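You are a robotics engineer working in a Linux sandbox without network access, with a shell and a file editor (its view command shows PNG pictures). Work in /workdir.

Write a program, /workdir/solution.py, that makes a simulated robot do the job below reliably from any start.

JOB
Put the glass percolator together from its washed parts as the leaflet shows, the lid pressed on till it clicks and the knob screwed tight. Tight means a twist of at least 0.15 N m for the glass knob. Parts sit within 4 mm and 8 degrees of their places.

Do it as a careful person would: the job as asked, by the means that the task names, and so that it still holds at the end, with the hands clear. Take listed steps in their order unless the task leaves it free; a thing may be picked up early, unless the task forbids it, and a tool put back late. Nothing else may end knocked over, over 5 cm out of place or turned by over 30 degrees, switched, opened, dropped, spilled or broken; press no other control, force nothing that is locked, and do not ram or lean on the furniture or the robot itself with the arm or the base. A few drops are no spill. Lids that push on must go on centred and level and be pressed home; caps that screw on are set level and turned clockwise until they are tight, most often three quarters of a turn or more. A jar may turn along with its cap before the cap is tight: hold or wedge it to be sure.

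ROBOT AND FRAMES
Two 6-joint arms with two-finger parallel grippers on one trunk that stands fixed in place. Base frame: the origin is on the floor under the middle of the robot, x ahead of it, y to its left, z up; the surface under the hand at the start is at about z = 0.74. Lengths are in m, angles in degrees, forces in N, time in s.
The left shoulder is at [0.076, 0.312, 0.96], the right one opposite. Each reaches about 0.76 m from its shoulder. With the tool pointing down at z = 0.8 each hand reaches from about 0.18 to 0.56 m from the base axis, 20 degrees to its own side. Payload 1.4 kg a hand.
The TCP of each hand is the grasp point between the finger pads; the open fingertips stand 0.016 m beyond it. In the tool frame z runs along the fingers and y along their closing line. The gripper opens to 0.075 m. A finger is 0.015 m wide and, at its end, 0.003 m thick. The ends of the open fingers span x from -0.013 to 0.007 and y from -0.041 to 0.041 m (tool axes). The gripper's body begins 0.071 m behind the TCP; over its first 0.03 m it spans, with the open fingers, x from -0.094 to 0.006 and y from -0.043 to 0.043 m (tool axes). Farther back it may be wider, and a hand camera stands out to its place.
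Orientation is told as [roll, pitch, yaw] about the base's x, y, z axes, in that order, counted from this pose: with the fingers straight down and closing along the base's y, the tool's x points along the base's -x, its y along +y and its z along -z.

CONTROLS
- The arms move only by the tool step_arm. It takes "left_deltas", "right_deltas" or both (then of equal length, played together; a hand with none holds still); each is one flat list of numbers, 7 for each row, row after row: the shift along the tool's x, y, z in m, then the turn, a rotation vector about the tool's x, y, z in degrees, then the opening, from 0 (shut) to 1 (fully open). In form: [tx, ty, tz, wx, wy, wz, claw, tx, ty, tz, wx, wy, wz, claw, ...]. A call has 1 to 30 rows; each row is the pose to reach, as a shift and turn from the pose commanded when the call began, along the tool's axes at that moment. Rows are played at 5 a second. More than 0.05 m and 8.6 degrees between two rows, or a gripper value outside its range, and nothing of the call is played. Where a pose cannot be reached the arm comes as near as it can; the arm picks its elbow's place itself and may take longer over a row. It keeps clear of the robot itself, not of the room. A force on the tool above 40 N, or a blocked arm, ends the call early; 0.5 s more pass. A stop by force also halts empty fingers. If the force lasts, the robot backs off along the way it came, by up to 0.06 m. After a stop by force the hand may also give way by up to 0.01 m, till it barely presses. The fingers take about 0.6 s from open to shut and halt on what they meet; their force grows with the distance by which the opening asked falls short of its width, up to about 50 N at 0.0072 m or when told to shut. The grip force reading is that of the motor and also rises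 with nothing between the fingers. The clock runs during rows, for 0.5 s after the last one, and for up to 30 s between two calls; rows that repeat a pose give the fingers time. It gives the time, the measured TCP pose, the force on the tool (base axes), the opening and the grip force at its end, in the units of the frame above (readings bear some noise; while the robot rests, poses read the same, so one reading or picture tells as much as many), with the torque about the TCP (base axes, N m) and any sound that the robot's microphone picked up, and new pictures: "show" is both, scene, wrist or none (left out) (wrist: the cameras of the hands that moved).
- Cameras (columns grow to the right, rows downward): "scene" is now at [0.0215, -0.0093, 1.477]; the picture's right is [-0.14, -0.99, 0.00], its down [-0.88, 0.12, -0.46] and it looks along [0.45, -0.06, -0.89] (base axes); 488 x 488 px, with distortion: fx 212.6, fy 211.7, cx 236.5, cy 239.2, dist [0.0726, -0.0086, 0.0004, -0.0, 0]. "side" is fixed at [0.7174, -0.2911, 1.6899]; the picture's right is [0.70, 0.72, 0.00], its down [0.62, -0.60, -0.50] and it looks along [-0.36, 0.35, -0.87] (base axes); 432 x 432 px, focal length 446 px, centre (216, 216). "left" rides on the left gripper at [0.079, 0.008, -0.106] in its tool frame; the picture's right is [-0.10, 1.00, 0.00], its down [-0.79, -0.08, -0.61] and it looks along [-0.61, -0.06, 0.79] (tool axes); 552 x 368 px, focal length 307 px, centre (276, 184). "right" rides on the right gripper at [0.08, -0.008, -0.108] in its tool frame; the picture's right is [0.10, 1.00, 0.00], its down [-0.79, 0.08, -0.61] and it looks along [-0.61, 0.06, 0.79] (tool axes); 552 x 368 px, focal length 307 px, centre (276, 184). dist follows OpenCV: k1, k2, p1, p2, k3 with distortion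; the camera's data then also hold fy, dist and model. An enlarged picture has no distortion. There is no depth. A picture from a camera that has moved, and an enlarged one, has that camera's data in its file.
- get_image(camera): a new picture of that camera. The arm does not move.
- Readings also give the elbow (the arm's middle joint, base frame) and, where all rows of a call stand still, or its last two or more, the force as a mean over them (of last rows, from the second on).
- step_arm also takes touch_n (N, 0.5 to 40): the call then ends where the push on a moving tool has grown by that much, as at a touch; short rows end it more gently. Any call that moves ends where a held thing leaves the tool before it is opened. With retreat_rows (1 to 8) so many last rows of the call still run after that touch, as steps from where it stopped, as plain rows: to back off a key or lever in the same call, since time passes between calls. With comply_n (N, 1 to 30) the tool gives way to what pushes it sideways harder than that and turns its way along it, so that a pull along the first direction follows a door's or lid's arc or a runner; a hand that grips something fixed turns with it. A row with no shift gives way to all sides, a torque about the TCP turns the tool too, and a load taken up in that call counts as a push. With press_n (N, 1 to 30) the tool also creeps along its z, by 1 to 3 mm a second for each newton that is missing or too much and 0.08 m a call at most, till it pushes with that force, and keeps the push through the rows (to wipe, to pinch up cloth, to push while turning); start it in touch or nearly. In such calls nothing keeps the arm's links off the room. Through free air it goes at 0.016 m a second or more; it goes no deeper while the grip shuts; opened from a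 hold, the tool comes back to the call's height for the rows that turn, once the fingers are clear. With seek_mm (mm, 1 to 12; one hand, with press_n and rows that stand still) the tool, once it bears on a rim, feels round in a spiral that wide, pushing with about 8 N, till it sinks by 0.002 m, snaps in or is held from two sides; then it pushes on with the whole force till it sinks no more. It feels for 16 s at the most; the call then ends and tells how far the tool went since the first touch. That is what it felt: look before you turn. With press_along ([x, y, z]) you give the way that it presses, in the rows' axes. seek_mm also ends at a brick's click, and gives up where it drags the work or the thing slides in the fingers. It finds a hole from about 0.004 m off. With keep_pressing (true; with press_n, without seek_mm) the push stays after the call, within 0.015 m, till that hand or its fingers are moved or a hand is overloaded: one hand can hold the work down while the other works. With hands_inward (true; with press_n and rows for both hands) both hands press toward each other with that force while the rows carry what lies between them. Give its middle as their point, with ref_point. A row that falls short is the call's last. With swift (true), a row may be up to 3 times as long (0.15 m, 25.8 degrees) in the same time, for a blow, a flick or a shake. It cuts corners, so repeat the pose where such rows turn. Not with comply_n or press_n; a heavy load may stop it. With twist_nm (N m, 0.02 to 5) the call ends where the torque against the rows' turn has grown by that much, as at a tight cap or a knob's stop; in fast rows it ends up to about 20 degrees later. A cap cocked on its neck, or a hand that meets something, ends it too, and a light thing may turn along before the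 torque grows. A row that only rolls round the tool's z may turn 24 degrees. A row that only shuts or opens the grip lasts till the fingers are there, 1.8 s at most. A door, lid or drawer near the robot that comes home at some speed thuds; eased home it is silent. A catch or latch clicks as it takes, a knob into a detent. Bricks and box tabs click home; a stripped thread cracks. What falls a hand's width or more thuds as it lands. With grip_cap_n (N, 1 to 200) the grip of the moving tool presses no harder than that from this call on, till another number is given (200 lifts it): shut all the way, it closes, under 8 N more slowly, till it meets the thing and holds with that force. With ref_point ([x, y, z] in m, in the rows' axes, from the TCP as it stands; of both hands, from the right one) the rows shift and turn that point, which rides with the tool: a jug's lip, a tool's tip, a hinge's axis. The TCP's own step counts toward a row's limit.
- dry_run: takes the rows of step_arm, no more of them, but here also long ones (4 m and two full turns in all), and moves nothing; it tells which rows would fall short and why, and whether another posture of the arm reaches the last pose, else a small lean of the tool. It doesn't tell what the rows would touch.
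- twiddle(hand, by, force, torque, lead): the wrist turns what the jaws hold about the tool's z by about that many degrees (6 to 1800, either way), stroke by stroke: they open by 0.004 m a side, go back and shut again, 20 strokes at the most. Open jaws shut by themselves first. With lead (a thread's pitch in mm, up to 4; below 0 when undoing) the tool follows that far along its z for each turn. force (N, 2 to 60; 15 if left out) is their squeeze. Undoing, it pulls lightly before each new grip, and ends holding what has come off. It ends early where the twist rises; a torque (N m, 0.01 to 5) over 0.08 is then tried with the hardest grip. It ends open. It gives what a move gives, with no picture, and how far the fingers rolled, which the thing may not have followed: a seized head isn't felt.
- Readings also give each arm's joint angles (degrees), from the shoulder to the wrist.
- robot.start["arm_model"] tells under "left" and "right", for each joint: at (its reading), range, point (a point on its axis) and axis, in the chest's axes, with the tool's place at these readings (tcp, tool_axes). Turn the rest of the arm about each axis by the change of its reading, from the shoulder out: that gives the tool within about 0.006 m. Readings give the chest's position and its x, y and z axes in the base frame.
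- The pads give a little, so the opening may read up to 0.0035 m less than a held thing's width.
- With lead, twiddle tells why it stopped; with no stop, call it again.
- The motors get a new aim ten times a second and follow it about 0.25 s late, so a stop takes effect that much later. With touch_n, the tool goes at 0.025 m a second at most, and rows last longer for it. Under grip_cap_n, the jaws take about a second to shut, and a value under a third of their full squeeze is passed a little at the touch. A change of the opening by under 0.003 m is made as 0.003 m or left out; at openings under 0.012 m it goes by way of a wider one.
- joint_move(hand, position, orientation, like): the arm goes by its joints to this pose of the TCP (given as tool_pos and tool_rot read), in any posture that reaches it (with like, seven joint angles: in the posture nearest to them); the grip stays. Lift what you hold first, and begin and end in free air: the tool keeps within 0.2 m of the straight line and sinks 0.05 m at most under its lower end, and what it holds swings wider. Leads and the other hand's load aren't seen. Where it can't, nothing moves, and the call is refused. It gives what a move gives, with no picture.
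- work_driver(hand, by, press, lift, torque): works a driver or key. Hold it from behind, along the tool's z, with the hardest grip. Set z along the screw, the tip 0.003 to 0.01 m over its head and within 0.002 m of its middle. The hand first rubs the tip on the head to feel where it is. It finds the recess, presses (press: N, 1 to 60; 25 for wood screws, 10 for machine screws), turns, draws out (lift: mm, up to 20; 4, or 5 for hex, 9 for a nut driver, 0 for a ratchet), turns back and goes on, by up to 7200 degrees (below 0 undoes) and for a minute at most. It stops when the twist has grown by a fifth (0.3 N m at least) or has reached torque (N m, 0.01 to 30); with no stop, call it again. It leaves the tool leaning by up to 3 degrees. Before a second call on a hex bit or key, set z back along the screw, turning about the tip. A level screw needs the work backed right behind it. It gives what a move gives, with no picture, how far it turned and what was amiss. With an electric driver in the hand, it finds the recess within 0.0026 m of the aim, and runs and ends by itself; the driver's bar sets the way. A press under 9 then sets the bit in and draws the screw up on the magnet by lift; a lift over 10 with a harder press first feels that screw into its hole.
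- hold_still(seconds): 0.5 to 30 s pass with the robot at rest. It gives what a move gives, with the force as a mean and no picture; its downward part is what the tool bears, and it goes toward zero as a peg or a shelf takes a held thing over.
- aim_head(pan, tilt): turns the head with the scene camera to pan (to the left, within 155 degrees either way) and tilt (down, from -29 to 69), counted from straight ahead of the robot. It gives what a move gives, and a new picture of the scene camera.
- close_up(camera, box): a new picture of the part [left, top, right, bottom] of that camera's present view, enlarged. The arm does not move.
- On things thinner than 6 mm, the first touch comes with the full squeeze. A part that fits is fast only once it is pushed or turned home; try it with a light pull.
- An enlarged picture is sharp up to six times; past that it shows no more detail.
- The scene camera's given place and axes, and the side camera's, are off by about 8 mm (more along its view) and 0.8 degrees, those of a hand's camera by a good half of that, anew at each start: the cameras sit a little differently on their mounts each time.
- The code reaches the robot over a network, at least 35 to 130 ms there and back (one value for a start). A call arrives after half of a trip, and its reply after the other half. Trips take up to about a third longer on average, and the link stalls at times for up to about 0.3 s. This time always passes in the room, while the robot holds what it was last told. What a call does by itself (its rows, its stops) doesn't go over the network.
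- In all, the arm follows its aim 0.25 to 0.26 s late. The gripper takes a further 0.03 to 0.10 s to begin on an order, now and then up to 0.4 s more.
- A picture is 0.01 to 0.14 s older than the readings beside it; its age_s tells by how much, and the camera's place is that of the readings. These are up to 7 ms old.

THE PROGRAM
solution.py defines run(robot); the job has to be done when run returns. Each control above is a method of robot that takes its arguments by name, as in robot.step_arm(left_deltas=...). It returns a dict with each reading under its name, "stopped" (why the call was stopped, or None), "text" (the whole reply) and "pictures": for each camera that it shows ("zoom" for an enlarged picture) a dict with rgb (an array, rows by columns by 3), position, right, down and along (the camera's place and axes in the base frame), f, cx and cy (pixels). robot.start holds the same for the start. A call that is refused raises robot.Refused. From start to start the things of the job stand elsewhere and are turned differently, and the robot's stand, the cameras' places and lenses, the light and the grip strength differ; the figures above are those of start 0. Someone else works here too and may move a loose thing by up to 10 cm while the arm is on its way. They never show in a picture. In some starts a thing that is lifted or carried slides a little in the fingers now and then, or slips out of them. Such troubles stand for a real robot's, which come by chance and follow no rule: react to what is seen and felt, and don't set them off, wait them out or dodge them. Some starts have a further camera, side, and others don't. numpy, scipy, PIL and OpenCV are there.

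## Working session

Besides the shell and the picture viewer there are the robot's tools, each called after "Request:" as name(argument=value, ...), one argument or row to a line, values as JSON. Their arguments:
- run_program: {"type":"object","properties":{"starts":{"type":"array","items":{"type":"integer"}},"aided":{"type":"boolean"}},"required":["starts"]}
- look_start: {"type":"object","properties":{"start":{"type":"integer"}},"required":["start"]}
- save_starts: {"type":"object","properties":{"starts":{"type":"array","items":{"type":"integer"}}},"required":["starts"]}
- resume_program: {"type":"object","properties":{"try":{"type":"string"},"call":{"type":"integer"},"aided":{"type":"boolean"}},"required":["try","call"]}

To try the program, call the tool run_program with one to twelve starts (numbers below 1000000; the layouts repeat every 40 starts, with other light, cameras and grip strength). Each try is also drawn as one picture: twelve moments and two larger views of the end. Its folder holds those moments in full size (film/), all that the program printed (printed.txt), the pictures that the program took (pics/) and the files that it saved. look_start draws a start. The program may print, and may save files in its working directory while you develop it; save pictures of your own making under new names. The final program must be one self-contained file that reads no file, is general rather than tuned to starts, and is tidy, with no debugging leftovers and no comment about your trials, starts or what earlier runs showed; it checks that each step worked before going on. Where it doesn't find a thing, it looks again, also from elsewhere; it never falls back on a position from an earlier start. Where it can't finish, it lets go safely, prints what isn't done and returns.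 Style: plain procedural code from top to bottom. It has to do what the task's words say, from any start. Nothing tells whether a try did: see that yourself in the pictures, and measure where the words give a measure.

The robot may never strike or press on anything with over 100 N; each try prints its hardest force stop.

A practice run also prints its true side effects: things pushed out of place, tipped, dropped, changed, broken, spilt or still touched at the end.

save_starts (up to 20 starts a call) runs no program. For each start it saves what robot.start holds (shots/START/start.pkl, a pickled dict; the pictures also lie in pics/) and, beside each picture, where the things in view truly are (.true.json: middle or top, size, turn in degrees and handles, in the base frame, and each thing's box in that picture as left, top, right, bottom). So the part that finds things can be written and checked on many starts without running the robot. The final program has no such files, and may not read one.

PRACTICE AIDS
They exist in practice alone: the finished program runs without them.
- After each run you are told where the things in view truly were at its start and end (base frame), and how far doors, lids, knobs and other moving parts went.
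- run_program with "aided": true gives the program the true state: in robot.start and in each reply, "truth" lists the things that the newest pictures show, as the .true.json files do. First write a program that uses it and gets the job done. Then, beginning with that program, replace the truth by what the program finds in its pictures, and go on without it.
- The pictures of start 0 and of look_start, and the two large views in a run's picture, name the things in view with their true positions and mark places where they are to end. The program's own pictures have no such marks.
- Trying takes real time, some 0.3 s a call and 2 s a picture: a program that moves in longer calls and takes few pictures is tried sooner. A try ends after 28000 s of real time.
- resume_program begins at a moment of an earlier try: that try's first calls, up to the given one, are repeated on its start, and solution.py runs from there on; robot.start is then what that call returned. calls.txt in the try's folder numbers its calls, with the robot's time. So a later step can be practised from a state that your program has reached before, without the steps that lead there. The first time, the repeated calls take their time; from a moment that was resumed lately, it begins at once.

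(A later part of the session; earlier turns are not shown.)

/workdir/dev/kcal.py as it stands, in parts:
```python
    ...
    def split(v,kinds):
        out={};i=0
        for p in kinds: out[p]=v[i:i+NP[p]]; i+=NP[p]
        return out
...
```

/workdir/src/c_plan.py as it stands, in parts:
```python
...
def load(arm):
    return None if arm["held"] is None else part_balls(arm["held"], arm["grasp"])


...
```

```bash
cd /workdir; cat src/e_eye.py src/g_pick.py src/h_place.py src/i_knob.py
```

```text
# ---------------------------------------------------------------- seeing with the hands

def snap(arm, points, margin):
    """An enlarged picture from the hand's camera that takes in these points and so much round them."""
    lens, size, tool = arm["lens"], arm["lens"]["size"], tool_pose(arm)
    uv, depth = project(dict(lens, camera=tool @ arm["mount"]), points)
    pad = margin * lens["f"] / max(depth.min(), 0.05)
    low, high = np.clip(uv.min(0) - pad, 0, size), np.clip(uv.max(0) + pad, 0, size)
    half = size * np.clip(((high - low) / size).max(), 0.17, 0.99) / 2
    middle = np.clip((low + high) / 2, half, size - half)
    shot = arm["robot"].close_up(camera=arm["hand"], box=np.r_[middle - half, middle + half].tolist())["pictures"]["zoom"]
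    return hand_picture(shot, tool, arm["mount"], arm["opening"])


def finger_model(gap):
    edges = []
    for corners in both_fingers(FINGER_OUTLINE, gap):
        for a, b in zip(corners, corners[1:]):
            points = np.linspace(a, b, int(np.linalg.norm(b - a) ** 0.7) + 3)[1:-1]
            edges.append(np.c_[points, np.tile(np.r_[unit(b - a), 0, 0], (len(points), 1))])
    return model([0, 0, 0, 0], *edges)


def find_mount(arm):
    """Find where the camera truly sits on the hand from the outlines of the fingers. Gives how well they fit."""
    mounts = []
    for gap in (0.025, 0.06):
        set_gap(arm, gap)
        fingers, tool = finger_model(arm["opening"]), tool_pose(arm)
        pic = snap(arm, carry(tool, fingers["at"]), 0.01)
        pic["hulls"], pic["free"][:] = (), True
        pose = locate(fingers, tool, pic, 0.012, 0.01, 8, tilt=0.4)[0]
        pose, score, _ = fit(fingers, pose, [pic], (0.004, 0.004, 0.004, 0.3, 0.3, 0.3), tool, (3, 2, 2))
        mounts.append((score, np.linalg.inv(pose) @ pic["camera"]))
    score, mount = max(mounts, key=lambda x: x[0])
    if score > 0.4:
        arm["mount"] = mount
    return score


def error_effect(arm, q, at):
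    """How each of the arm's errors shifts a point that rides with the tool (mm) and tilts it (degrees)."""
    _, axes, points = forward(arm, q)
    effect = jacobian(np.vstack([axes, np.eye(3)[:2]]), np.vstack([points, arm["base"], arm["base"]]), at)
    return np.c_[np.vstack([1000 * effect[:3], np.degrees(effect[3:5])]), np.eye(5, 3)]


def correct(arm, effect, miss, noise):
    """One step of a Kalman filter on the arm's errors. A miss that is far too large is left out."""
    spread = effect @ arm["doubt"] @ effect.T + noise
    use = np.abs(miss) < 3.5 * np.sqrt(np.diag(spread))
    use[:2] = use[:2].all()
    gain = arm["doubt"] @ effect[use].T @ np.linalg.inv(spread[use][:, use])
    arm["error"] = arm["error"] + gain @ miss[use]
    arm["doubt"] = arm["doubt"] - gain @ effect[use] @ arm["doubt"]
    rot = turn(np.radians(np.r_[arm["error"][6:8], 0]))
    arm["drift"] = frame(rot, arm["base"] - rot @ arm["base"] + arm["error"][8:] / 1000)


def ready_arm(arm):
    """What is known before the arm has seen anything: it sags, and its hand is turned more than it is shifted."""
    shot = arm["robot"].start["pictures"][arm["hand"]]
    arm["lens"] = {"f": shot["f"], "centre": np.array([shot["cx"], shot["cy"]]), "size": np.array(shot["rgb"].shape[1::-1], float)}
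    arm["mount"] = np.linalg.inv(tool_pose(arm)) @ camera_of(shot)
    arm["error"][7] = -1.0
    arm["doubt"] = np.diag(np.square([0.7, 0.3, 0.3, 2.0, 1.3, 2.0, 0.25, 0.5, 15, 15, 15]))
    at = np.r_[arm["base"][:2] * 0.7 + [0.36, 0], 0.8]
    effect = error_effect(arm, inverse(arm, frame(attitude(0, -20), at))[0], at)[:3]
    correct(arm, effect, [0, 0, -3.7] - effect @ arm["error"], np.diag(np.square([8, 9, 4])))


def learn(arm, seen, cov, known):
    """Correct the arm's errors by a thing that is known to stand upright there. Gives its pose as seen after that."""
    in_tool = np.linalg.inv(tool_pose(arm)) @ seen
    miss = np.r_[1000 * (known - seen[:3, 3]), np.degrees(np.cross(seen[:3, 2], UP)[:2])]
    scale = np.r_[1000, 1000, 1000, np.degrees([1, 1])]
    noise = 4 * cov[:5, :5] * np.outer(scale, scale) + np.diag(np.square([3, 3, 0.8, 0.35, 0.35]))
    arm["doubt"] = arm["doubt"] + np.diag(np.square([0, 0, 0, 0.08, 0.08, 0.08, 0, 0, 0.4, 0.4, 0.2]))
    correct(arm, error_effect(arm, joints(arm), seen[:3, 3]), miss, noise)
    return tool_pose(arm) @ in_tool


# ---------------------------------------------------------------- taking a part

# The part's width where it is gripped, how high above its underside the fingertips go, and the squeeze in N.
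GRIP = {STEM: (0.0078, 0.095, 30), SPRING: (0.013, 0.004, 10), COLLAR: (0.020, 0.0015, 20), BASKET: (0.0124, 0.024, 30),
        FILTER: (0.021, 0.006, 20), PLATE: (0.0176, 0.004, 20), LID: (0.028, 0.0195, 40), RING: (0.0045, -0.003, 12),
        KNOB: (0.038, 0.004, 30)}
GOOD = {POT: 0.42, STEM: 0.3, SPRING: 0.25, COLLAR: 0.45, BASKET: 0.45, FILTER: 0.55, PLATE: 0.45, LID: 0.45, RING: 0.55, KNOB: 0.35}
PAD = np.array([-0.001, 0, 0.011])
RING_WALL = 0.0174
STAND_OFF = 0.045
YAWS = np.arange(-105, 106, 15.0)


def grip_pose(name, at, yaw, pitch):
    """The tool's pose that grips the part when it stands at that point."""
    rot = attitude(yaw, pitch)
    pos = at - rot @ (PAD + [0.002, RING_WALL, 0] if name == RING else PAD)
    pos[..., 2] = at[..., 2] + GRIP[name][1] - (rot[..., 2, :] @ FINGER_OUTLINE[1:3].T / 1000).min(-1)
    return frame(rot, pos)


def wide_gap(name):
    return GRIP[name][0] + (0.014 if name in (BASKET, RING) else 0.02)


def postures(world, arm, goals, rise, gap, skip):
    """Joint angles for these tool poses, and a cost for each: it has to be reached, also from above, with room round it."""
    q, miss = inverse(arm, goals)
    high, miss_high = inverse(arm, shifted(goals, UP * rise), q)
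    cost = np.full(q.shape[:-1], np.inf)
    ok = np.maximum(miss, miss_high) < 0.001
    if ok.any():
        room = np.minimum(clearance(world, arm, q[ok], gap, None, skip), clearance(world, arm, high[ok], gap, None, skip))
        bent = np.maximum(40 - np.minimum(q[ok][:, 2], high[ok][:, 2]), 0)
        cost[ok] = np.where(room > 0.002, np.abs(q[ok][:, 5]) / 100 + bent / 30 + (np.maximum(0.02 - room, 0) / 0.008) ** 2, np.inf)
    return q, cost


def best_grip(world, arm, name, at, pitch):
    """The best yaw to grip the part with at that point, and its cost."""
    yaws = heading(at - arm["base"]) + YAWS
    cost = postures(world, arm, grip_pose(name, at, yaws, pitch), STAND_OFF, wide_gap(name), (name,))[1]
    if name == RING and "board" in world:
        cost += 6 * np.cos(np.radians(yaws - heading(world["board"][:3, 0]))) ** 4
    return yaws[cost.argmin()], cost.min()


def look(arm, name, pose, aside, solids=()):
    """Find the part near that pose in a new picture. Gives its pose, the share of it that was found, and the covariance."""
    m = MODELS[name]
    pic = snap(arm, carry(pose, m["at"][m["at"][:, 2] > 0.1] if name == POT else m["at"]), aside + 0.003)
    pic["solids"] = solids
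    return locate(m, pose, pic, aside, aside, spins=range(0, 360, 30) if name == SPRING else (0,))


def reach(arm, goal, **options):
    """Move the tool in a straight line to that pose."""
    now = tool_pose(arm)
    share = np.linspace(0, 1, 2 + int(np.linalg.norm(goal[:3, 3] - now[:3, 3]) / 0.012))[1:, None]
    line = frame(turn(share * turn_of(goal[:3, :3] @ now[:3, :3].T)) @ now[:3, :3], now[:3, 3] + share * (goal[:3, 3] - now[:3, 3]))
    return glide(arm, inverse(arm, line, joints(arm), 1.0)[0], **options)


def rise(arm, by, **options):
    return reach(arm, shifted(tool_pose(arm), UP * by), **options)


def settle(arm, point, goal, aside, deep):
    """Bring a point that rides with the tool to the goal, within so much aside and so much in height."""
    for _ in range(3):
        miss = goal - carry(tool_pose(arm), point)
        if np.hypot(*miss[:2]) < aside and abs(miss[2]) < deep:
            break
        tolerance = np.array([aside * 80, deep * 110, 9, aside * 150, 9, 9])
        creep(arm, way_to(arm, point, goal, [0, 1, 3]), tolerance)


def check_grip(arm, aside=0.004):
    """See how the part lies in the fingers."""
    name = arm["held"]
    if arm["opening"] < GRIP[name][0] * 0.6 - 0.002:
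        raise Trouble("the %s is not in the fingers" % name)
    pose, score, _ = look(arm, name, tool_pose(arm) @ arm["grasp"], aside)
    if score < GOOD[name]:
        pose, score, _ = look(arm, name, tool_pose(arm) @ arm["grasp"], 0.015)
    if score < GOOD[name] * 0.7:
        raise Trouble("the %s is not to be seen in the fingers" % name)
    arm["grasp"] = np.linalg.inv(tool_pose(arm)) @ pose


def pick(world, arm, name, yaw, pitch):
    pose = world["parts"][name]
    travel(world, arm, inverse(arm, shifted(grip_pose(name, pose[:3, 3], yaw, pitch), UP * STAND_OFF))[0], wide_gap(name) + 0.015)
    seen, score, cov = look(arm, name, pose, 0.02)
    if score < GOOD[name]:
        raise Trouble("the %s is not where it was" % name)
    seen = learn(arm, seen, cov, pose[:3, 3])
    for height in (0.012, 0):
        goal = shifted(grip_pose(name, seen[:3, 3], yaw, pitch), UP * height)
        reach(arm, goal, gap=wide_gap(name), pace=0.5)
        if height == 0:
            settle(arm, PAD, carry(goal, PAD), 0.001, 0.0015)
        again, score, _ = look(arm, name, seen, 0.005)
        if score > GOOD[name] * 0.8:
            seen = again
    settle(arm, PAD, carry(grip_pose(name, seen[:3, 3], yaw, pitch), PAD), 0.0015, 0.002)
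    set_gap(arm, 0, grip_cap_n=GRIP[name][2])
    send(arm, [arm["aim"]] * 3)
    grasp = np.linalg.inv(tool_pose(arm)) @ seen
    centring = RING_WALL * (name == RING) - carry(grasp, UP * (GRIP[name][1] + 0.006))[1]
    arm["held"], arm["grasp"] = name, shifted(grasp, [0, centring, 0])
    del world["parts"][name]
    rise(arm, 0.025, pace=0.5)
    check_grip(arm)


# ---------------------------------------------------------------- setting a part in its place

# Heights above the table: of what the part has to go over, and of its underside when it is let go and when seated.
PLACE = {STEM: (0.132, 0.005, 0.004), SPRING: (0.146, 0.075, 0.062), COLLAR: (0.146, 0.083, 0.080),
         BASKET: (0.146, 0.092, 0.089), FILTER: (0.146, 0.098, 0.091), PLATE: (0.146, 0.127, 0.125),
         LID: (0.146, 0.127, 0.125), RING: (0.160, 0.158, 0.143), KNOB: (0.157, 0.152, 0.146)}
HOVER = 0.007


def best_place(world, arm, name, pitch):
    """The best yaw to set the part into the pot with, and its cost."""
    pot = world["parts"][POT][:3, 3]
    yaws = heading(pot - arm["base"]) + YAWS
    entry, loose, _ = PLACE[name]
    cost = postures(world, arm, grip_pose(name, pot + UP * loose, yaws, pitch), entry + 0.025 - loose, GRIP[name][0] + 0.006, (POT, name))[1]
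    return yaws[cost.argmin()], cost.min()


def stack_solids(world, pot, skip=None):
    return [(MODELS[POT]["profile"], pot)] + [(MODELS[name]["profile"], pot @ pose) for name, pose in world["stack"].items()
                                              if name not in (skip, SPRING)]


def held_solid(arm):
    return [(MODELS[arm["held"]]["profile"], tool_pose(arm) @ arm["grasp"])] if arm["held"] not in (None, SPRING) else []


def see_pot(world, arm, aside):
    """Find the pot in the hand's camera by its rim, or by its lid once that is on."""
    known, lift = world["parts"][POT], UP * PLACE[LID][2]
    name = LID if LID in world["stack"] else POT
    solids = held_solid(arm) + [(MODELS[part]["profile"], known @ pose) for part, pose in world["stack"].items() if part in (RING, KNOB)]
    seen, score, cov = look(arm, name, shifted(known, lift) if name == LID else known, aside, solids)
    if score < GOOD[name]:
        raise Trouble("the pot is not where it was")
    lever = np.eye(6)
    if name == POT:
        lever[:3, 3:] = np.cross(np.eye(3), -lift)
        seen = seen @ upright(lift)
    if aside > 0.01:
        seen = learn(arm, seen, lever @ cov @ lever.T, known[:3, 3] + lift)
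    world["parts"][POT] = frame(known[:3, :3], seen[:3, 3] - lift)


def see_stacked(world, arm, name, slack):
    """Measure how a part that is already in the pot stands there. Gives the share of it that was found."""
    pot = world["parts"][POT]
    m, prior = MODELS[name], pot @ upright(UP * PLACE[name][2])
    pose = pot @ world["stack"][name]
    pic = snap(arm, carry(pose, m["at"][m["at"][:, 2] > 0.1] if name == STEM else m["at"]), 0.006)
    pic["solids"] = stack_solids(world, pot, name) + held_solid(arm)
    guesses = [pose] + [shifted(pose, pic["camera"][:3, :2] @ shift * project(pic, pose[:3, 3])[1] / pic["f"])
                        for _, shift in slide(m, pose, pic, 40)]
    pose, score, _ = max((fit(m, guess, [pic], slack, prior) for guess in guesses), key=lambda x: x[1])
    if score > 0.2:
        world["stack"][name] = np.linalg.inv(pot) @ pose
    return score


def target(world, name, height):
    """The point at that height on the axis that the part has to follow, and the way of that axis."""
    guide = np.eye(4) if name in (STEM, LID, RING, KNOB) else world["stack"][STEM]
    guide = world["parts"][POT] @ guide
    return carry(guide, UP * (world["parts"][POT][2, 3] + height - guide[2, 3])), guide[:3, 2]


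def hold_at(arm, at, axis, yaw):
    """The tool's pose that holds the part's underside at that point, along that axis."""
    if arm["held"] == RING:
        axis = turn(level(yaw) * np.radians(-10)) @ axis
    held = tool_pose(arm) @ arm["grasp"]
    rot = swing(held[:3, 2], axis) @ tool_pose(arm)[:3, :3]
    rot = turn(axis * np.radians((yaw - heading(rot[:, 1]) + 270) % 360 - 180)) @ rot
    return frame(rot, at - rot @ arm["grasp"][:3, 3])


def line_up(world, arm, name, yaw):
    """Bring the part over its place, so that a turn of the shoulder alone will thread it on."""
    entry = PLACE[name][0]
    reach(arm, hold_at(arm, *target(world, name, entry + HOVER), yaw), pace=0.5)
    for _ in range(8):
        check_grip(arm)
        see_pot(world, arm, 0.004)
        step = way_to(arm, arm["grasp"][:3, 3], target(world, name, entry)[0], [0, 1, 3])
        miss = np.abs(step[[0, 3]] * [0.0075, 0.0043])
        note("line", name, step=step[[0, 1, 3]], miss=miss * 1000, q=arm["q"])
        if miss.max() < (0.002 if name == STEM else 0.0006):
            return
        step[1] = 0
        creep(arm, step, np.array([0.04, 9, 9, 0.09, 9, 9]))
    if miss.max() > 0.0015:
        raise Trouble("the %s cannot be lined up" % name)


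def height_of(world, arm):
    """How high the held part's underside is above the pot's."""
    return (tool_pose(arm) @ arm["grasp"])[2, 3] - world["parts"][POT][2, 3]


def sink(world, arm, height):
    """Lower the held part to that height by the shoulder alone, pressing with a few newtons at most. Did it get there?"""
    start = arm["q"] + arm["sag"]
    name = arm["held"]
    step = way_to(arm, arm["grasp"][:3, 3], target(world, name, height)[0], [0, 1, 3])[1]
    shoulder = np.eye(6)[1]
    for lead in (0.7, 1.0, 1.3, 1.6):
        aims = [start + shoulder * (lead * arm["friction"][1] + share * step) for share in (0.3, 0.6, 0.8, 1, 1, 1)]
        send(arm, aims[0 if lead < 1 else 3:])
        if height_of(world, arm) < height + 0.002:
            break
    send(arm, [arm["q"] + arm["sag"]])
    return height_of(world, arm) < height + 0.0025


def press_lid(world, arm):
    """Press the lid down, harder step by step, till it clicks."""
    middle = carry(arm["grasp"], UP * 0.025)
    for force in (6, 10, 14, 17, 20, 23, 26, 30, 34):
        if press(arm, middle, force) or "snap" in arm["heard"] or "click" in arm["heard"]:
            break
    press(arm, middle, 0)
    note("pressed", LID, force=force)
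    if "snap" not in arm["heard"] and "click" not in arm["heard"]:
        raise Trouble("the lid does not click")


def let_go(arm, gap):
    set_gap(arm, gap)
    arm["held"] = None


def place(world, arm, name, yaw):
    entry, loose, seat = PLACE[name]
    pot = world["parts"][POT]
    aside = level(yaw + 90) * (SIZE[name][0] + 0.015) * (1 if arm["hand"] == "left" else -1)
    travel(world, arm, inverse(arm, hold_at(arm, pot[:3, 3] + aside + UP * (entry + 0.02), UP, yaw))[0])
    check_grip(arm)
    see_pot(world, arm, 0.02)
    if name not in (STEM, LID, RING, KNOB):
        see_stacked(world, arm, STEM, (0.001, 0.001, 0.0004, 0.7, 0.7, 0.01))
    line_up(world, arm, name, yaw)
    arm["heard"] = ""
    entered = sink(world, arm, max(entry - 0.006, loose))
    note("entered", name, ok=entered)
    if not entered:
        raise Trouble("the %s does not go on" % name)
    if loose < entry - 0.006:
        reach(arm, hold_at(arm, *target(world, name, loose), yaw), pace=0.3)
    note("lowered", name)
    if name == LID:
        press_lid(world, arm)
    if name in HOOKS:
        HOOKS[name](world, arm, yaw)
    let_go(arm, GRIP[name][0] + 0.008)
    world["stack"][name] = upright(UP * seat)
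    rise(arm, max(0.03 + entry - loose - GRIP[name][1], 0.03), pace=0.5)
    note("released", name)
    see_pot(world, arm, 0.004)
    if name in (STEM, SPRING, COLLAR, BASKET, FILTER, PLATE):
        see_stacked(world, arm, STEM, (0.001, 0.001, 0.0004, 0.7, 0.7, 0.01))
    if name not in (STEM, SPRING, LID):
        see_stacked(world, arm, name, (0.001, 0.001, 0.01, 2, 2, 0.01))


# ---------------------------------------------------------------- screwing the knob tight

TIGHT, MOST_TURN = 0.15, 1700
LIGHT_PRESS, HARD_PRESS = 16, 33


def twist(arm, by, force):
    """Turn the held knob clockwise about the vertical while pressing on it. Gives the torque that this took."""
    start, middle = tool_pose(arm), carry(arm["grasp"], UP * 0.01)
    centre = carry(start, middle)
    turns = turn(np.outer(np.radians(np.linspace(0, by, 4)[1:]), -UP))
    path = inverse(arm, frame(turns, centre - turns @ centre) @ start, joints(arm), 1.0)[0]
    lead = arm["sag"] - arm["error"][:6] + np.clip((path[-1] - joints(arm)) / 0.25, -1, 1) * arm["friction"]
    aims = [q + lead + strain(arm, q, middle, -force * UP) for q in path]
    if send(arm, aims + aims[-1:] * 2):
        raise Trouble("the arm cannot turn the knob")
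    now, reply = tool_pose(arm), arm["reply"]
    lever = now[:3, 3] - carry(now, middle)
    return (reply[arm["hand"] + "_torque"] + np.cross(lever, reply.get(arm["hand"] + "_mean force", arm["force"])))[2]


def regrip(world, arm, yaw, pitch):
    """Let go of the knob, turn the hand back round it to that yaw and grip it again."""
    height = PLACE[KNOB][1] - 0.001
    press(arm, PAD, 0)
    let_go(arm, wide_gap(KNOB))
    world["stack"][KNOB] = upright(UP * height)
    yaws = np.linspace(heading(tool_pose(arm)[:3, 1]) - 90, yaw, 8)
    glide(arm, inverse(arm, grip_pose(KNOB, world["parts"][POT][:3, 3] + UP * (height + 0.003), yaws, pitch), joints(arm), 1.0)[0], pace=0.8)
    see_pot(world, arm, 0.006)
    at = world["parts"][POT][:3, 3] + UP * height
    settle(arm, PAD, carry(grip_pose(KNOB, at, yaw, pitch), PAD), 0.001, 0.0012)
    set_gap(arm, 0, grip_cap_n=200)
    send(arm, [arm["aim"]] * 2)
    arm["held"], arm["grasp"] = KNOB, np.linalg.inv(tool_pose(arm)) @ upright(at)


def stroke_yaws(world, arm, pitch):
    """The yaws between which the hand can turn the knob."""
    at = world["parts"][POT][:3, 3] + UP * PLACE[KNOB][1]
    yaws = heading(at - arm["base"]) + YAWS
    cost = postures(world, arm, grip_pose(KNOB, at, yaws, pitch), 0.01, wide_gap(KNOB), (POT, KNOB))[1]
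    for steps in (8, 6, 4, 2):
        worst = np.array([cost[k:k + steps + 1].max() for k in range(len(yaws) - steps)])
        if worst.min() < (1.2 if steps > 4 else np.inf):
            return yaws[worst.argmin() + steps], yaws[worst.argmin()]
    raise Trouble("the hand has no room to turn the knob")


def screw_knob(world, arm, pitch):
    """Run the knob down stroke by stroke. Once it stiffens, press hard, so that lid and pot stay put, and tighten it."""
    first, last = stroke_yaws(world, arm, pitch)
    idle, stiff, turned = [], [], 0.0
    press(arm, PAD, 8)
    while turned < MOST_TURN and len(stiff) < 10:
        regrip(world, arm, first, pitch)
        left = first - last
        while left > 0 and len(stiff) < 10:
            force, by = (HARD_PRESS, 6.0) if stiff else (LIGHT_PRESS, 12.0)
            if left == first - last or len(stiff) == 1:
                press(arm, PAD, force)
            torque = twist(arm, by, force)
            left, turned = left - by, turned + by
            extra = torque - np.median(idle) if len(idle) > 4 else 0.0
            note("twist", KNOB, turned=turned, torque=torque, extra=extra, force=force)
            if extra > 0.08:
                stiff.append(extra)
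            else:
                idle, stiff = idle + [torque], []
            if len(stiff) > 3 and np.mean(stiff[-3:]) > TIGHT + 0.05:
                break
        else:
            continue
        break
    press(arm, PAD, 0)
    if len(stiff) < 4 or np.mean(np.sort(stiff)[-4:]) < TIGHT:
        raise Trouble("the knob does not get tight")
```

```bash
cd /workdir; cat src/x_dev.py src/y_t.py src/x_survey.py; cat dev/lib.py dev/pv.py dev/o1.py dev/b.sh; ls runs shots
```

```text
import pickle, time
LOGF=open('log.txt','w')
def log(*a): print(*a,file=LOGF,flush=True)
PICS=[]; TR={}; T0=time.time(); W={}
np.set_printoptions(precision=2,suppress=True,linewidth=200)
def truth(cam='scene'):
    r=W['robot'].get_image(camera=cam)
    for t in r.get('truth',[]): TR[t['name']]=t
    return r
def tpose(n):
    t=TR[n]; c=np.array(t['centre']); c[2]=t['foot_top_z'][0]
    if n==POT: c-=0.0118*level(t['yaw'])
    return frame(turn(UP*np.radians(t['yaw'])),c)
def note(what,name,**kw):
    s=' '.join('%s=%s'%(k,np.round(1.0*v,2)) for k,v in kw.items())
    if what!='line':
        arm=W['arm']; r=truth(arm['hand']); PICS.append((what+' '+name,r['pictures'][arm['hand']]['rgb']))
        if name in TR:
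            t=TR[name]; s+=' true-pot %s z %.0f tilt %s'%(1000*(tpose(name)-tpose(POT))[:2,3],1000*(t['foot_top_z'][0]-TABLE),t['tilt'])
        if arm['held']:
            h=tool_pose(arm)@arm['grasp']; s+=' | bel %s'%(1000*(h-W['world']['parts'][POT])[:3,3])
        s+=' F %s'%arm['force'].round(0)
    log(' ',what,s)
def overlay(m,pose,pic):
    pts,uv,normal,seen=outline(m,pose,pic); seen&=in_view(pic,pts,uv); im=(255*(pic["rgb"]/255.)**0.8).astype(np.uint8)
    if seen.any():
        off,st=edge_offsets(pic,uv[seen],normal[seen],2)
        for (u,v),o,s in zip(uv[seen],off,st): cv2.circle(im,(int(u*16),int(v*16)),18,(0,255,0) if s>0.4 and abs(o)<1 else (255,0,255),-1,cv2.LINE_AA,4)
    return im
_snap=snap
def snap(arm,*a):
    W['pic']=_snap(arm,*a); return W['pic']
_look=look
def look(arm,name,pose,aside,solids=()):
    r=_look(arm,name,pose,aside,solids); PICS.append(('%s %.2f'%(name,r[1]),overlay(MODELS[name],r[0],W['pic'])))
    if VERB: log('   look',name,'s%.2f'%r[1],'d',1000*carry(r[0]-pose,MODELS[name]['at'].mean(0)),'tilt',np.degrees(r[0][:2,2]))
    return r
_ss=see_stacked
def see_stacked(world,arm,name,slack):
    s=_ss(world,arm,name,slack); p=world['stack'][name]; PICS.append(('in %s %.2f'%(name,s),overlay(MODELS[name],world['parts'][POT]@p,W['pic'])))
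    if VERB: log('   stacked',name,'s%.2f'%s,'top',1000*world['parts'][POT][:3,:3]@carry(p,UP*SIZE[name][1]),'z %.1f'%(p[2,3]*1000),'tilt',np.degrees(p[:2,2]))
    return s
def setup(robot):
    W['robot']=robot
    arms={h:new_arm(robot,h) for h in HANDS}
    for h,o in zip(HANDS,HANDS[::-1]): arms[h]['other']=arms[o]
    world={'arms':arms,'parts':{},'boxes':[],'stack':{},'pot top':0.15}; W['world']=world
    for a in arms.values():
        ready_arm(a); log('mount',round(find_mount(a),2))
    for a in arms.values(): park(world,a)
    for t in robot.start['truth']: TR[t['name']]=t
    truth()
    for n in SIZE: world['parts'][n]=tpose(n)
    world['board']=tpose('draining board')
    return world
class Count:
    def __init__(s,r): s.r=r; s.n=0; s.start=r.start; s.Refused=r.Refused
    def __getattr__(s,k):
        f=getattr(s.r,k)
        def g(**kw):
            s.n+=1; out=f(**kw)
            if k!='close_up' and k!='get_image' and (out.get('stopped') or re.search('click|thud|crack|sound|hear',out['text'])): log('  !!',s.n,out.get('stopped'),re.findall('.*(?:click|thud|crack|sound|hear).*',out['text']))
            return out
        return g
import re
def save(tag):
    w=W['world']
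    for a in w['arms'].values(): a['robot']=None; a['reply']={k:v for k,v in a['reply'].items() if k!='pictures'}
    pickle.dump((w,TR,W.get('arm',{}).get('hand'),W.get('yaw')),open('state_%d.pkl'%W['robot'].n,'wb')); log('STATE',W['robot'].n,tag)
    for a in w['arms'].values(): a['robot']=W['robot']
def restore(robot):
    import glob
    w,tr,hand,yaw=pickle.load(open(glob.glob('/workdir/runs/%s*/state_%d.pkl'%RESUME)[0],'rb')); TR.update(tr); robot.n=RESUME[1]
    W.update(robot=robot,world=w,arm=w['arms'].get(hand,{}),yaw=yaw)
    for a in w['arms'].values(): a['robot']=robot; a.setdefault('heard','')
    return w
def stop(*a):
    save('knob lowered'); raise Trouble('stop')
HOOKS={KNOB:stop}
def job(world):
    for name in ORDER[:UPTO]:
        if name in world['stack']: continue
        save(name)
        plans=[]
        for arm in world['arms'].values():
            for pitch in (-22,-15,-28,-34):
                y1,c1=best_grip(world,arm,name,world['parts'][name][:3,3],pitch); y2,c2=best_place(world,arm,name,pitch)
                plans.append((c1+c2+abs(pitch+22)/10,arm['hand'],pitch,y1,y2))
        cost,hand,pitch,y1,y2=min(plans); log(name,hand,'cost %.1f pitch %d yaw %.0f %.0f'%(cost,pitch,y1,y2))
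        if cost==np.inf: break
        arm=W['arm']=world['arms'][hand]; park(world,arm['other']); W['yaw']=y2
        pick(world,arm,name,y1,pitch); log('  grasp',arm['grasp'][:3,3]*1000,'open %.1f'%(arm['opening']*1000))
        place(world,arm,name,y2)
def run(robot):
    robot=Count(robot)
    world=restore(robot) if RESUME else setup(robot)
    try: job(world)
    except Trouble as e: print('TROUBLE',e)
    finally:
        for a in world['arms'].values(): log(a['hand'],'err',a['error'],'kick',a['kick'].ravel())
        pickle.dump([(t,cv2.imencode('.jpg',i)[1]) for t,i in PICS],open('pics.pkl','wb'))
UPTO=9; VERB=True; RESUME=None
RESUME=('027',587)
def job(world):
    arm=W['arm']; robot=W['robot']; h=arm['hand']; P=8; total=0; n=0
    press(arm,PAD,P)
    for stroke in range(5):
        regrip(world,arm,36+45,-22); press(arm,PAD,P); save('stroke')
        for k in range(9):
            t0=tool_pose(arm); tz=twist(arm,10 if P<10 else 5,P); t1=tool_pose(arm); got=-np.degrees(turn_of(t1[:3,:3]@t0[:3,:3].T))[2]; total+=got
            if k==8 or tz>0.115 or P>8:
                truth(h); log('%3.0f P%d got %.1f tz %.2f z %.1f | knob %s %s tilt %s lid %s pot %s %s'%(total,P,got,tz,height_of(world,arm)*1000,TR[KNOB]['yaw'],TR[KNOB]['foot_top_z'][0],TR[KNOB]['tilt'],TR[LID]['yaw'],TR[POT]['yaw'],TR[POT]['centre'][:2]))
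            if tz>0.15:
                n+=1
                if n%3==0:
                    P+=6; press(arm,PAD,P)
                    if P>32: return

import pickle
LOG=[]
def rec(tag,arm,r,**kw):
    pic=list(r['pictures'].values())[0]
    LOG.append(dict(tag=tag,hand=arm and arm['hand'],q=arm and arm['q'].copy(),opening=arm and arm['opening'],pic=pic,reply=arm and {k:v for k,v in arm['reply'].items() if k not in('pictures','truth','text')},**kw))
    for t in r.get('truth',[]): TR[t['name']]=t
    return pic
TR={}
def proj(p,X):
    d=np.array(X)-p['position']; z=d@p['along']
    return np.array([p['cx']+p['f']*d@p['right']/z, p['cy']+p['f']*d@p['down']/z]),z
def run(robot):
    arms={h:new_arm(robot,h) for h in HANDS}
    world={'arms':arms,'parts':{},'boxes':[]}
    for h in HANDS:
        arm=arms[h]
        for g in (0.075,0.025):
            set_gap(arm,g)
            pass
            rec('finger zoom',arm,robot.close_up(camera=h,box=[276-150,184-110,276+150,184+90]))
        set_gap(arm,0.075)
    for h in HANDS: park(world,arms[h])
    r=robot.aim_head(pan=0,tilt=60); rec('head full',None,r)
    for v in (130,220):
        for u in (14,104,194,284,374):
            rec('head tile',None,robot.close_up(camera='scene',box=[u,v,u+100,v+100]))
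    if FULL:
      for n,t in TR.items():
        if n in SIZE:
            c=np.array(t['centre']); c[2]=t['foot_top_z'][0]
            if n==POT: c-=0.0105*level(t['yaw'])
            world['parts'][n]=frame(turn(UP*np.radians(t['yaw'])),c)
      rng=np.random.default_rng(int(robot.start['left_tool_pos'][0]*1e4))
      for h in HANDS:
        arm=arms[h]
        for n,pose in world['parts'].items():
            done=0
            for k in range(12):
                yaw=heading(pose[:3,3]-arm['base'])+rng.uniform(-50,50)*(k%2); pitch=rng.uniform(-38,0)
                R=attitude(yaw,pitch); view=R@np.array([-0.6,0,0.8])
                top=pose[:3,3]+UP*SIZE[n][1]
                g=frame(R,top+UP*0.04-view*rng.uniform(0.0,0.03))
                q,miss=inverse(arm,g)
                if miss>1e-3 or clearance(world,arm,q,0.075)<0.018 or g[0,3]>0.58: continue
                try: why=travel(world,arm,q)
                except Trouble as e: print(e); continue
                if why: print(n,why,arm['reply']['text'][-900:-400])
                err=arm['q']-q; ERR.append(err)
                p=rec('full',arm,robot.get_image(camera=h),name=n)
                mid=top-UP*min(SIZE[n][1]/2,0.05)
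                uv,z=proj(p,mid); rad=min((max(SIZE[n][0],min(SIZE[n][1]/2,0.06))+0.028)*p['f']/z,175)
                uv=np.clip(uv,[1.5*rad,rad],[552-1.5*rad,368-rad])
                rec('zoom',arm,robot.close_up(camera=h,box=[float(x) for x in(uv[0]-1.5*rad,uv[1]-rad,uv[0]+1.5*rad,uv[1]+rad)]),name=n)
                done+=1
                if done==3: break
        park(world,arm)
        print(h,'sag',arm['sag'].round(2),'fr',arm['friction'].round(2))
      print(len(ERR),np.mean(ERR,0).round(2),np.std(ERR,0).round(2))
    pickle.dump((LOG,TR,{k:v for k,v in robot.start.items() if k!='pictures'}),open('log.pkl','wb'))
ERR=[]
FULL=False
import sys,pickle,glob,types,time,json,os,re
sys.path.insert(0,'/workdir/dev')
from plot import *
def use(*files):
    g=sys._getframe(1).f_globals
    for f in files: exec(compile(open('/workdir/src/'+f).read(),f,'exec'),g)
np.set_printoptions(precision=2,suppress=True,linewidth=220)
from lib import *
d=sorted(glob.glob('/workdir/runs/*'))[-1] if sys.argv[1]=='-' else glob.glob('/workdir/runs/'+sys.argv[1]+'*')[0]
P=pickle.load(open(d+'/pics.pkl','rb'))
if len(sys.argv)==2: print(d,[(i,t) for i,(t,_) in enumerate(P)]); sys.exit()
idx=[]
for a in sys.argv[2].split(','):
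    if re.match(r'^-?\d+$',a): idx.append(int(a))
    elif re.match(r'^-?\d*:-?\d*$',a): idx+=list(range(len(P)))[slice(*[int(x) if x else None for x in a.split(':')])]
    else: idx+=[i for i,(t,_) in enumerate(P) if re.search(a,t)]
ims=[]
for i in idx:
    im=cv2.imdecode(P[i][1],1)
    if im.shape[1]==552: im=np.ascontiguousarray(im[::-1,::-1])
    cv2.putText(im,'%d %s'%(i,P[i][0]),(4,18),0,0.6,(255,255,0),2); ims.append(im)
n=int(sys.argv[3]) if len(sys.argv)>3 else 4
sheet(ims,'/workdir/tmp/a.png',min(n,len(ims)),min(1,1600/(552*n)))
from lib import *
use('a_head.py','d_vision.py')
L,TR,st=pickle.load(open('/workdir/runs/013_start5/log.pkl','rb'))
full=[r['pic'] for r in L if r['tag']=='head full'][0]; print({k:v for k,v in full.items() if k!='rgb'})
tiles=[r['pic'] for r in L if r['tag']=='head tile']
eye=np.array(full['position']); S=1300; W,H=int(1.4*S),int(0.8*S)
uu,vv=np.meshgrid(np.arange(W),np.arange(H)); P=np.dstack([0.9-vv/S,0.7-uu/S,0*uu+TABLE]); out=np.zeros((H,W,3),np.uint8)
for t in tiles:
    p=prepare(t); uv=project(p,P)[0].astype(np.float32); ok=((uv>1)&(uv<486)).all(2); out[ok]=cv2.remap(t['rgb'],uv,None,cv2.INTER_CUBIC)[ok]
sheet([out],'/workdir/tmp/a.png',1)
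#!/bin/bash
cd /workdir; dev/build.sh $(cd src; ls [a-w]_*.py) "$@"
runs:
002_start0
004_start4
005_start4
006_start4
007_start4
008_start4
008_start6
009_start4
009_start6
010_start4
011_start1
011_start2
012_start4
013_start1
013_start12
013_start14
013_start18
013_start5
013_start7
013_start9
014_start3
015_start3
016_start3
017_start3
018_start3
019_start3
020_start3
021_start3
022_start3
023_start3
024_start3
025_start3
026_start3
027_start3
028_start3

shots:
0
1
10
11
12
13
14
15
16
17
18
19
2
20
21
22
23
24
25
26
27
3
4
5
6
7
8
9
```

```bash
cd /workdir; cat dev/build.sh dev/plot.py; ls runs/013_start12 runs/013_start5 runs/028_start3; ls shots/3 shots/3/pics; python3 dev/o1.py; cat shots/3/pics/*scene*.true.json | head -c 2500
```

```text
#!/bin/bash
# build.sh part1 part2 ... : concatenates src files into solution.py
cd /workdir/src; cat "$@" > /workdir/solution.py; python3 -c "import ast;ast.parse(open('/workdir/solution.py').read())"
import numpy as np, cv2
COL=[(200,0,0),(0,140,0),(0,0,220),(200,120,0),(150,0,150),(0,150,150),(90,90,90)]
def plot(series,title='',size=(480,320),dots=True):
    W,H=size; im=np.full((H,W,3),255,np.uint8)
    X=np.concatenate([np.asarray(s[0],float) for s in series]); Y=np.concatenate([np.asarray(s[1],float) for s in series])
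    x0,x1,y0,y1=X.min(),X.max()+1e-9,Y.min(),Y.max()+1e-9
    f=lambda x,y:(int(45+(x-x0)/(x1-x0)*(W-55)),int(H-22-(y-y0)/(y1-y0)*(H-42)))
    for v in np.linspace(y0,y1,5):
        cv2.line(im,f(x0,v),f(x1,v),(225,225,225)); cv2.putText(im,f'{v:.3g}',(0,f(x0,v)[1]),0,0.38,(0,0,0))
    for v in np.linspace(x0,x1,5):
        cv2.line(im,f(v,y0),f(v,y1),(225,225,225)); cv2.putText(im,f'{v:.3g}',(f(v,y0)[0]-15,H-6),0,0.38,(0,0,0))
    for k,s in enumerate(series):
        P=[f(x,y) for x,y in zip(s[0],s[1])]
        if len(s)<3:
            for a,b in zip(P,P[1:]): cv2.line(im,a,b,COL[k%7],1,cv2.LINE_AA)
        if dots:
            for a in P: cv2.circle(im,a,2,COL[k%7],-1)
    cv2.putText(im,title,(50,13),0,0.45,(0,0,0))
    return im
def sheet(ims,name,n=4,scale=1):
    from PIL import Image
    H=max(i.shape[0] for i in ims); W=max(i.shape[1] for i in ims)
    ims=[np.pad(i,((0,H-i.shape[0]),(0,W-i.shape[1]),(0,0))) for i in ims]
    while len(ims)%n: ims.append(ims[0]*0)
    im=np.vstack([np.hstack(ims[i:i+n]) for i in range(0,len(ims),n)])
    if scale!=1: im=cv2.resize(im,None,fx=scale,fy=scale,interpolation=cv2.INTER_AREA)
    Image.fromarray(im).save(name)
runs/013_start12:
calls.txt
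film
film.png
pics
printed.txt
solution.py

runs/013_start5:
calls.txt
film
film.png
log.pkl
pics
printed.txt
solution.py

runs/028_start3:
calls.txt
film
film.png
log.txt
pics
pics.pkl
printed.txt
solution.py
state_600.pkl
state_622.pkl
state_651.pkl
shots/3:
pics
start.pkl

shots/3/pics:
000_left.json
000_left.png
000_left.true.json
000_right.json
000_right.png
000_right.true.json
000_scene.json
000_scene.png
000_scene.true.json
000_side.json
000_side.png
000_side.true.json
{'position': array([ 0.03, -0.  ,  1.48]), 'right': array([-0., -1.,  0.]), 'down': array([-0.87,  0.  , -0.5 ]), 'along': array([ 0.5 , -0.  , -0.87]), 'f': 210.5, 'cx': 236.5, 'cy': 239.2, 'fy': 209.7, 'dist': array([ 0.07, -0.01,  0.  , -0.  ,  0.  ]), 'model': 'radial', 'age_s': 0.096}
{"time_s": 0.0, "things": [{"name": "percolator pot", "centre": [0.345, -0.108, 0.806], "size": [0.165, 0.09, 0.133], "yaw": -61.0, "tilt": 0, "foot_top_z": [0.74, 0.873], "box": [240, 229, 275, 263]}, {"name": "pump stem", "centre": [0.548, 0.309, 0.811], "size": [0.056, 0.056, 0.142], "yaw": -114.0, "tilt": 0, "foot_top_z": [0.74, 0.882], "box": [153, 194, 170, 220]}, {"name": "basket spring", "centre": [0.418, 0.291, 0.749], "size": [0.014, 0.013, 0.018], "yaw": -108.0, "tilt": 0, "foot_top_z": [0.74, 0.758]}, {"name": "brass collar", "centre": [0.338, 0.378, 0.744], "size": [0.02, 0.019, 0.009], "yaw": 102.0, "tilt": 0, "foot_top_z": [0.74, 0.749], "box": [137, 252, 143, 258]}, {"name": "coffee basket", "centre": [0.504, -0.213, 0.758], "size": [0.06, 0.06, 0.036], "yaw": -22.0, "tilt": 0, "foot_top_z": [0.74, 0.776], "box": [268, 213, 283, 228]}, {"name": "mesh filter", "centre": [0.587, 0.078, 0.75], "size": [0.053, 0.053, 0.02], "yaw": 167.0, "tilt": 0, "foot_top_z": [0.74, 0.76]}, {"name": "spreader plate",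 "centre": [0.269, 0.098, 0.748], "size": [0.06, 0.06, 0.015], "yaw": -81.0, "tilt": 0, "foot_top_z": [0.74, 0.755], "box": [199, 263, 214, 277]}, {"name": "sealing ring", "centre": [0.475, 0.118, 0.762], "size": [0.04, 0.04, 0.004], "yaw": -59.0, "tilt": 0, "foot_top_z": [0.76, 0.763]}, {"name": "pot lid", "centre": [0.579, -0.358, 0.756], "size": [0.092, 0.092, 0.032], "yaw": 129.0, "tilt": 0, "foot_top_z": [0.74, 0.772], "box": [295, 201, 313, 216]}, {"name": "glass knob", "centre": [0.585, -0.21, 0.754], "size": [0.038, 0.038, 0.028], "yaw": -136.0, "tilt": 0, "foot_top_z": [0.74, 0.768], "box": [268, 204, 277, 212]}, {"name": "draining board", "centre": [0.449, 0.16, 0.75], "size": [0.17, 0.064, 0.021], "yaw": -59.0, "tilt": 0, "foot_top_z": [0.74, 0.761], "box": [180, 219, 209, 246]}]}
```

View /workdir/tmp/a.png

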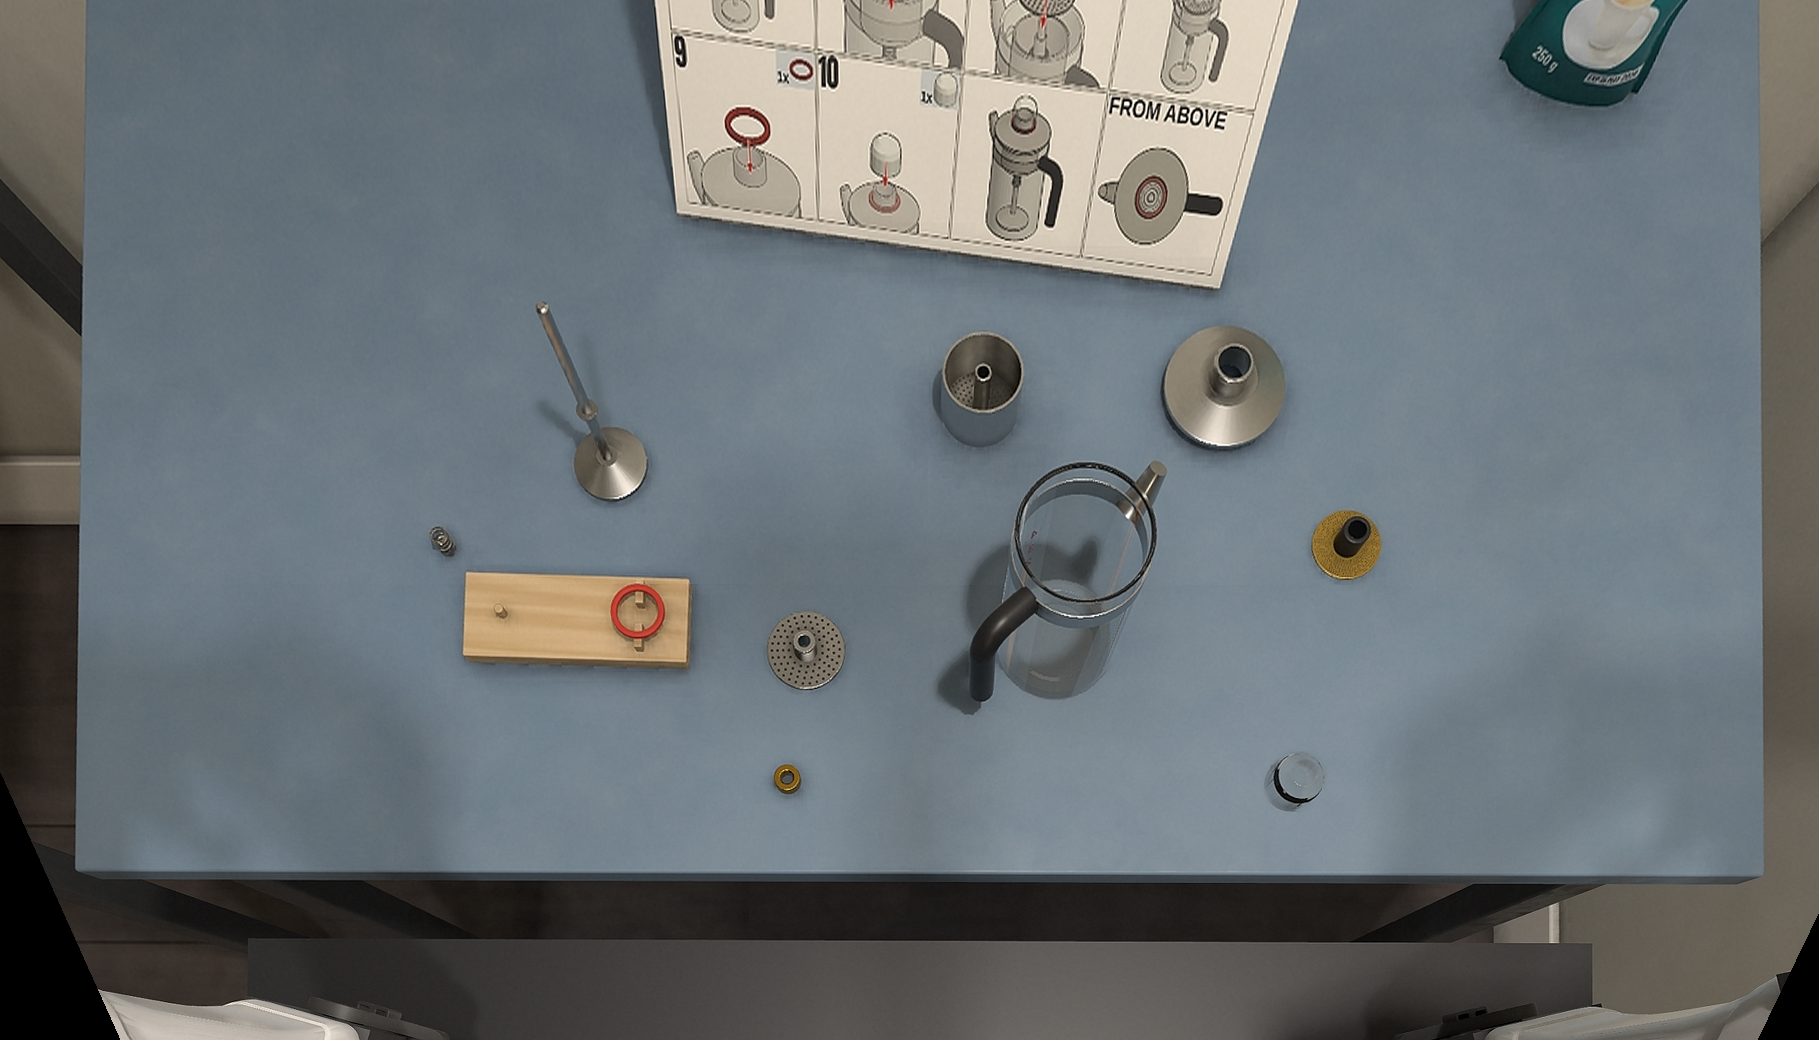

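```bash
cd /workdir; cp -r src src_ctx3; cat > dev/t_truth.py <<'E'
from lib import *
for s in range(28):
    T={}
    for f in glob.glob('/workdir/shots/%d/pics/*.true.json'%s):
        for t in json.load(open(f))['things']: T[t['name']]=t
    out=[]
    for n,t in T.items():
        c=np.array(t['centre']); d=min(np.hypot(c[0]-0.076,abs(c[1])-0.312),9)
        if n in('percolator pot',) : out.insert(0,'POT %.2f %.2f'%tuple(c[:2]))
        elif t['size'][0]<0.1 and t['size'][2]<0.145 and (d>0.6 or c[0]<0.23 or t['tilt']>2 or (t['foot_top_z'][0]>0.742 and 'ring' not in n.split())): out.append('%s(%.2f,%.2f d%.2f z%.3f t%d)'%(n.split()[1],c[0],c[1],d,t['foot_top_z'][0],t['tilt']))
    print(s,len(T),' '.join(out))
E
python3 dev/t_truth.py; cat runs/013_start12/printed.txt | tail -5
```

```text
0 11 POT 0.39 0.02 collar(0.17,0.29 d0.10 z0.740 t0)
1 11 POT 0.46 0.01
2 11 POT 0.44 0.01 plate(0.68,-0.06 d0.65 z0.740 t0)
3 11 POT 0.34 -0.11
4 11 POT 0.40 -0.11
5 11 POT 0.41 -0.10
6 11 POT 0.45 -0.08
7 11 POT 0.42 -0.08
8 11 POT 0.41 -0.19
9 11 POT 0.41 0.04
10 12 POT 0.44 -0.02 stem(0.21,0.27 d0.14 z0.740 t0) filter(0.69,0.10 d0.65 z0.740 t0) ring(0.20,0.40 d0.15 z0.760 t0) knob(0.72,0.18 d0.66 z0.740 t0)
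11 11 POT 0.41 0.13 spring(0.38,0.34 d0.30 z0.752 t0)
12 11 POT 0.51 -0.17
13 11 POT 0.48 -0.05
14 11 POT 0.41 0.02 stem(0.22,0.15 d0.22 z0.740 t0)
15 12 POT 0.47 -0.04 collar(0.36,-0.13 d0.34 z0.740 t8)
16 11 POT 0.49 -0.07
17 12 POT 0.32 0.06 plate(0.23,0.26 d0.16 z0.740 t0) knob(0.20,-0.23 d0.15 z0.740 t0)
18 11 POT 0.30 0.08
19 11 POT 0.45 -0.00
20 11 POT 0.40 -0.13 collar(0.74,0.04 d0.71 z0.740 t0)
21 11 POT 0.43 -0.07
22 11 POT 0.43 0.01 spring(0.57,0.22 d0.51 z0.740 t90) ring(0.19,0.10 d0.25 z0.760 t0) lid(0.22,-0.37 d0.15 z0.740 t0)
23 11 POT 0.53 -0.12 filter(0.78,-0.23 d0.70 z0.740 t0)
24 11 POT 0.44 -0.13 stem(0.22,-0.21 d0.18 z0.740 t0)
25 12 POT 0.53 0.32
26 11 POT 0.42 -0.26 spring(0.48,0.24 d0.41 z0.738 t90)
27 11 POT 0.46 -0.09
           ~~~~~~~~~~~~^^
Refused: row 16 steps farther than a row can; nothing moved
```

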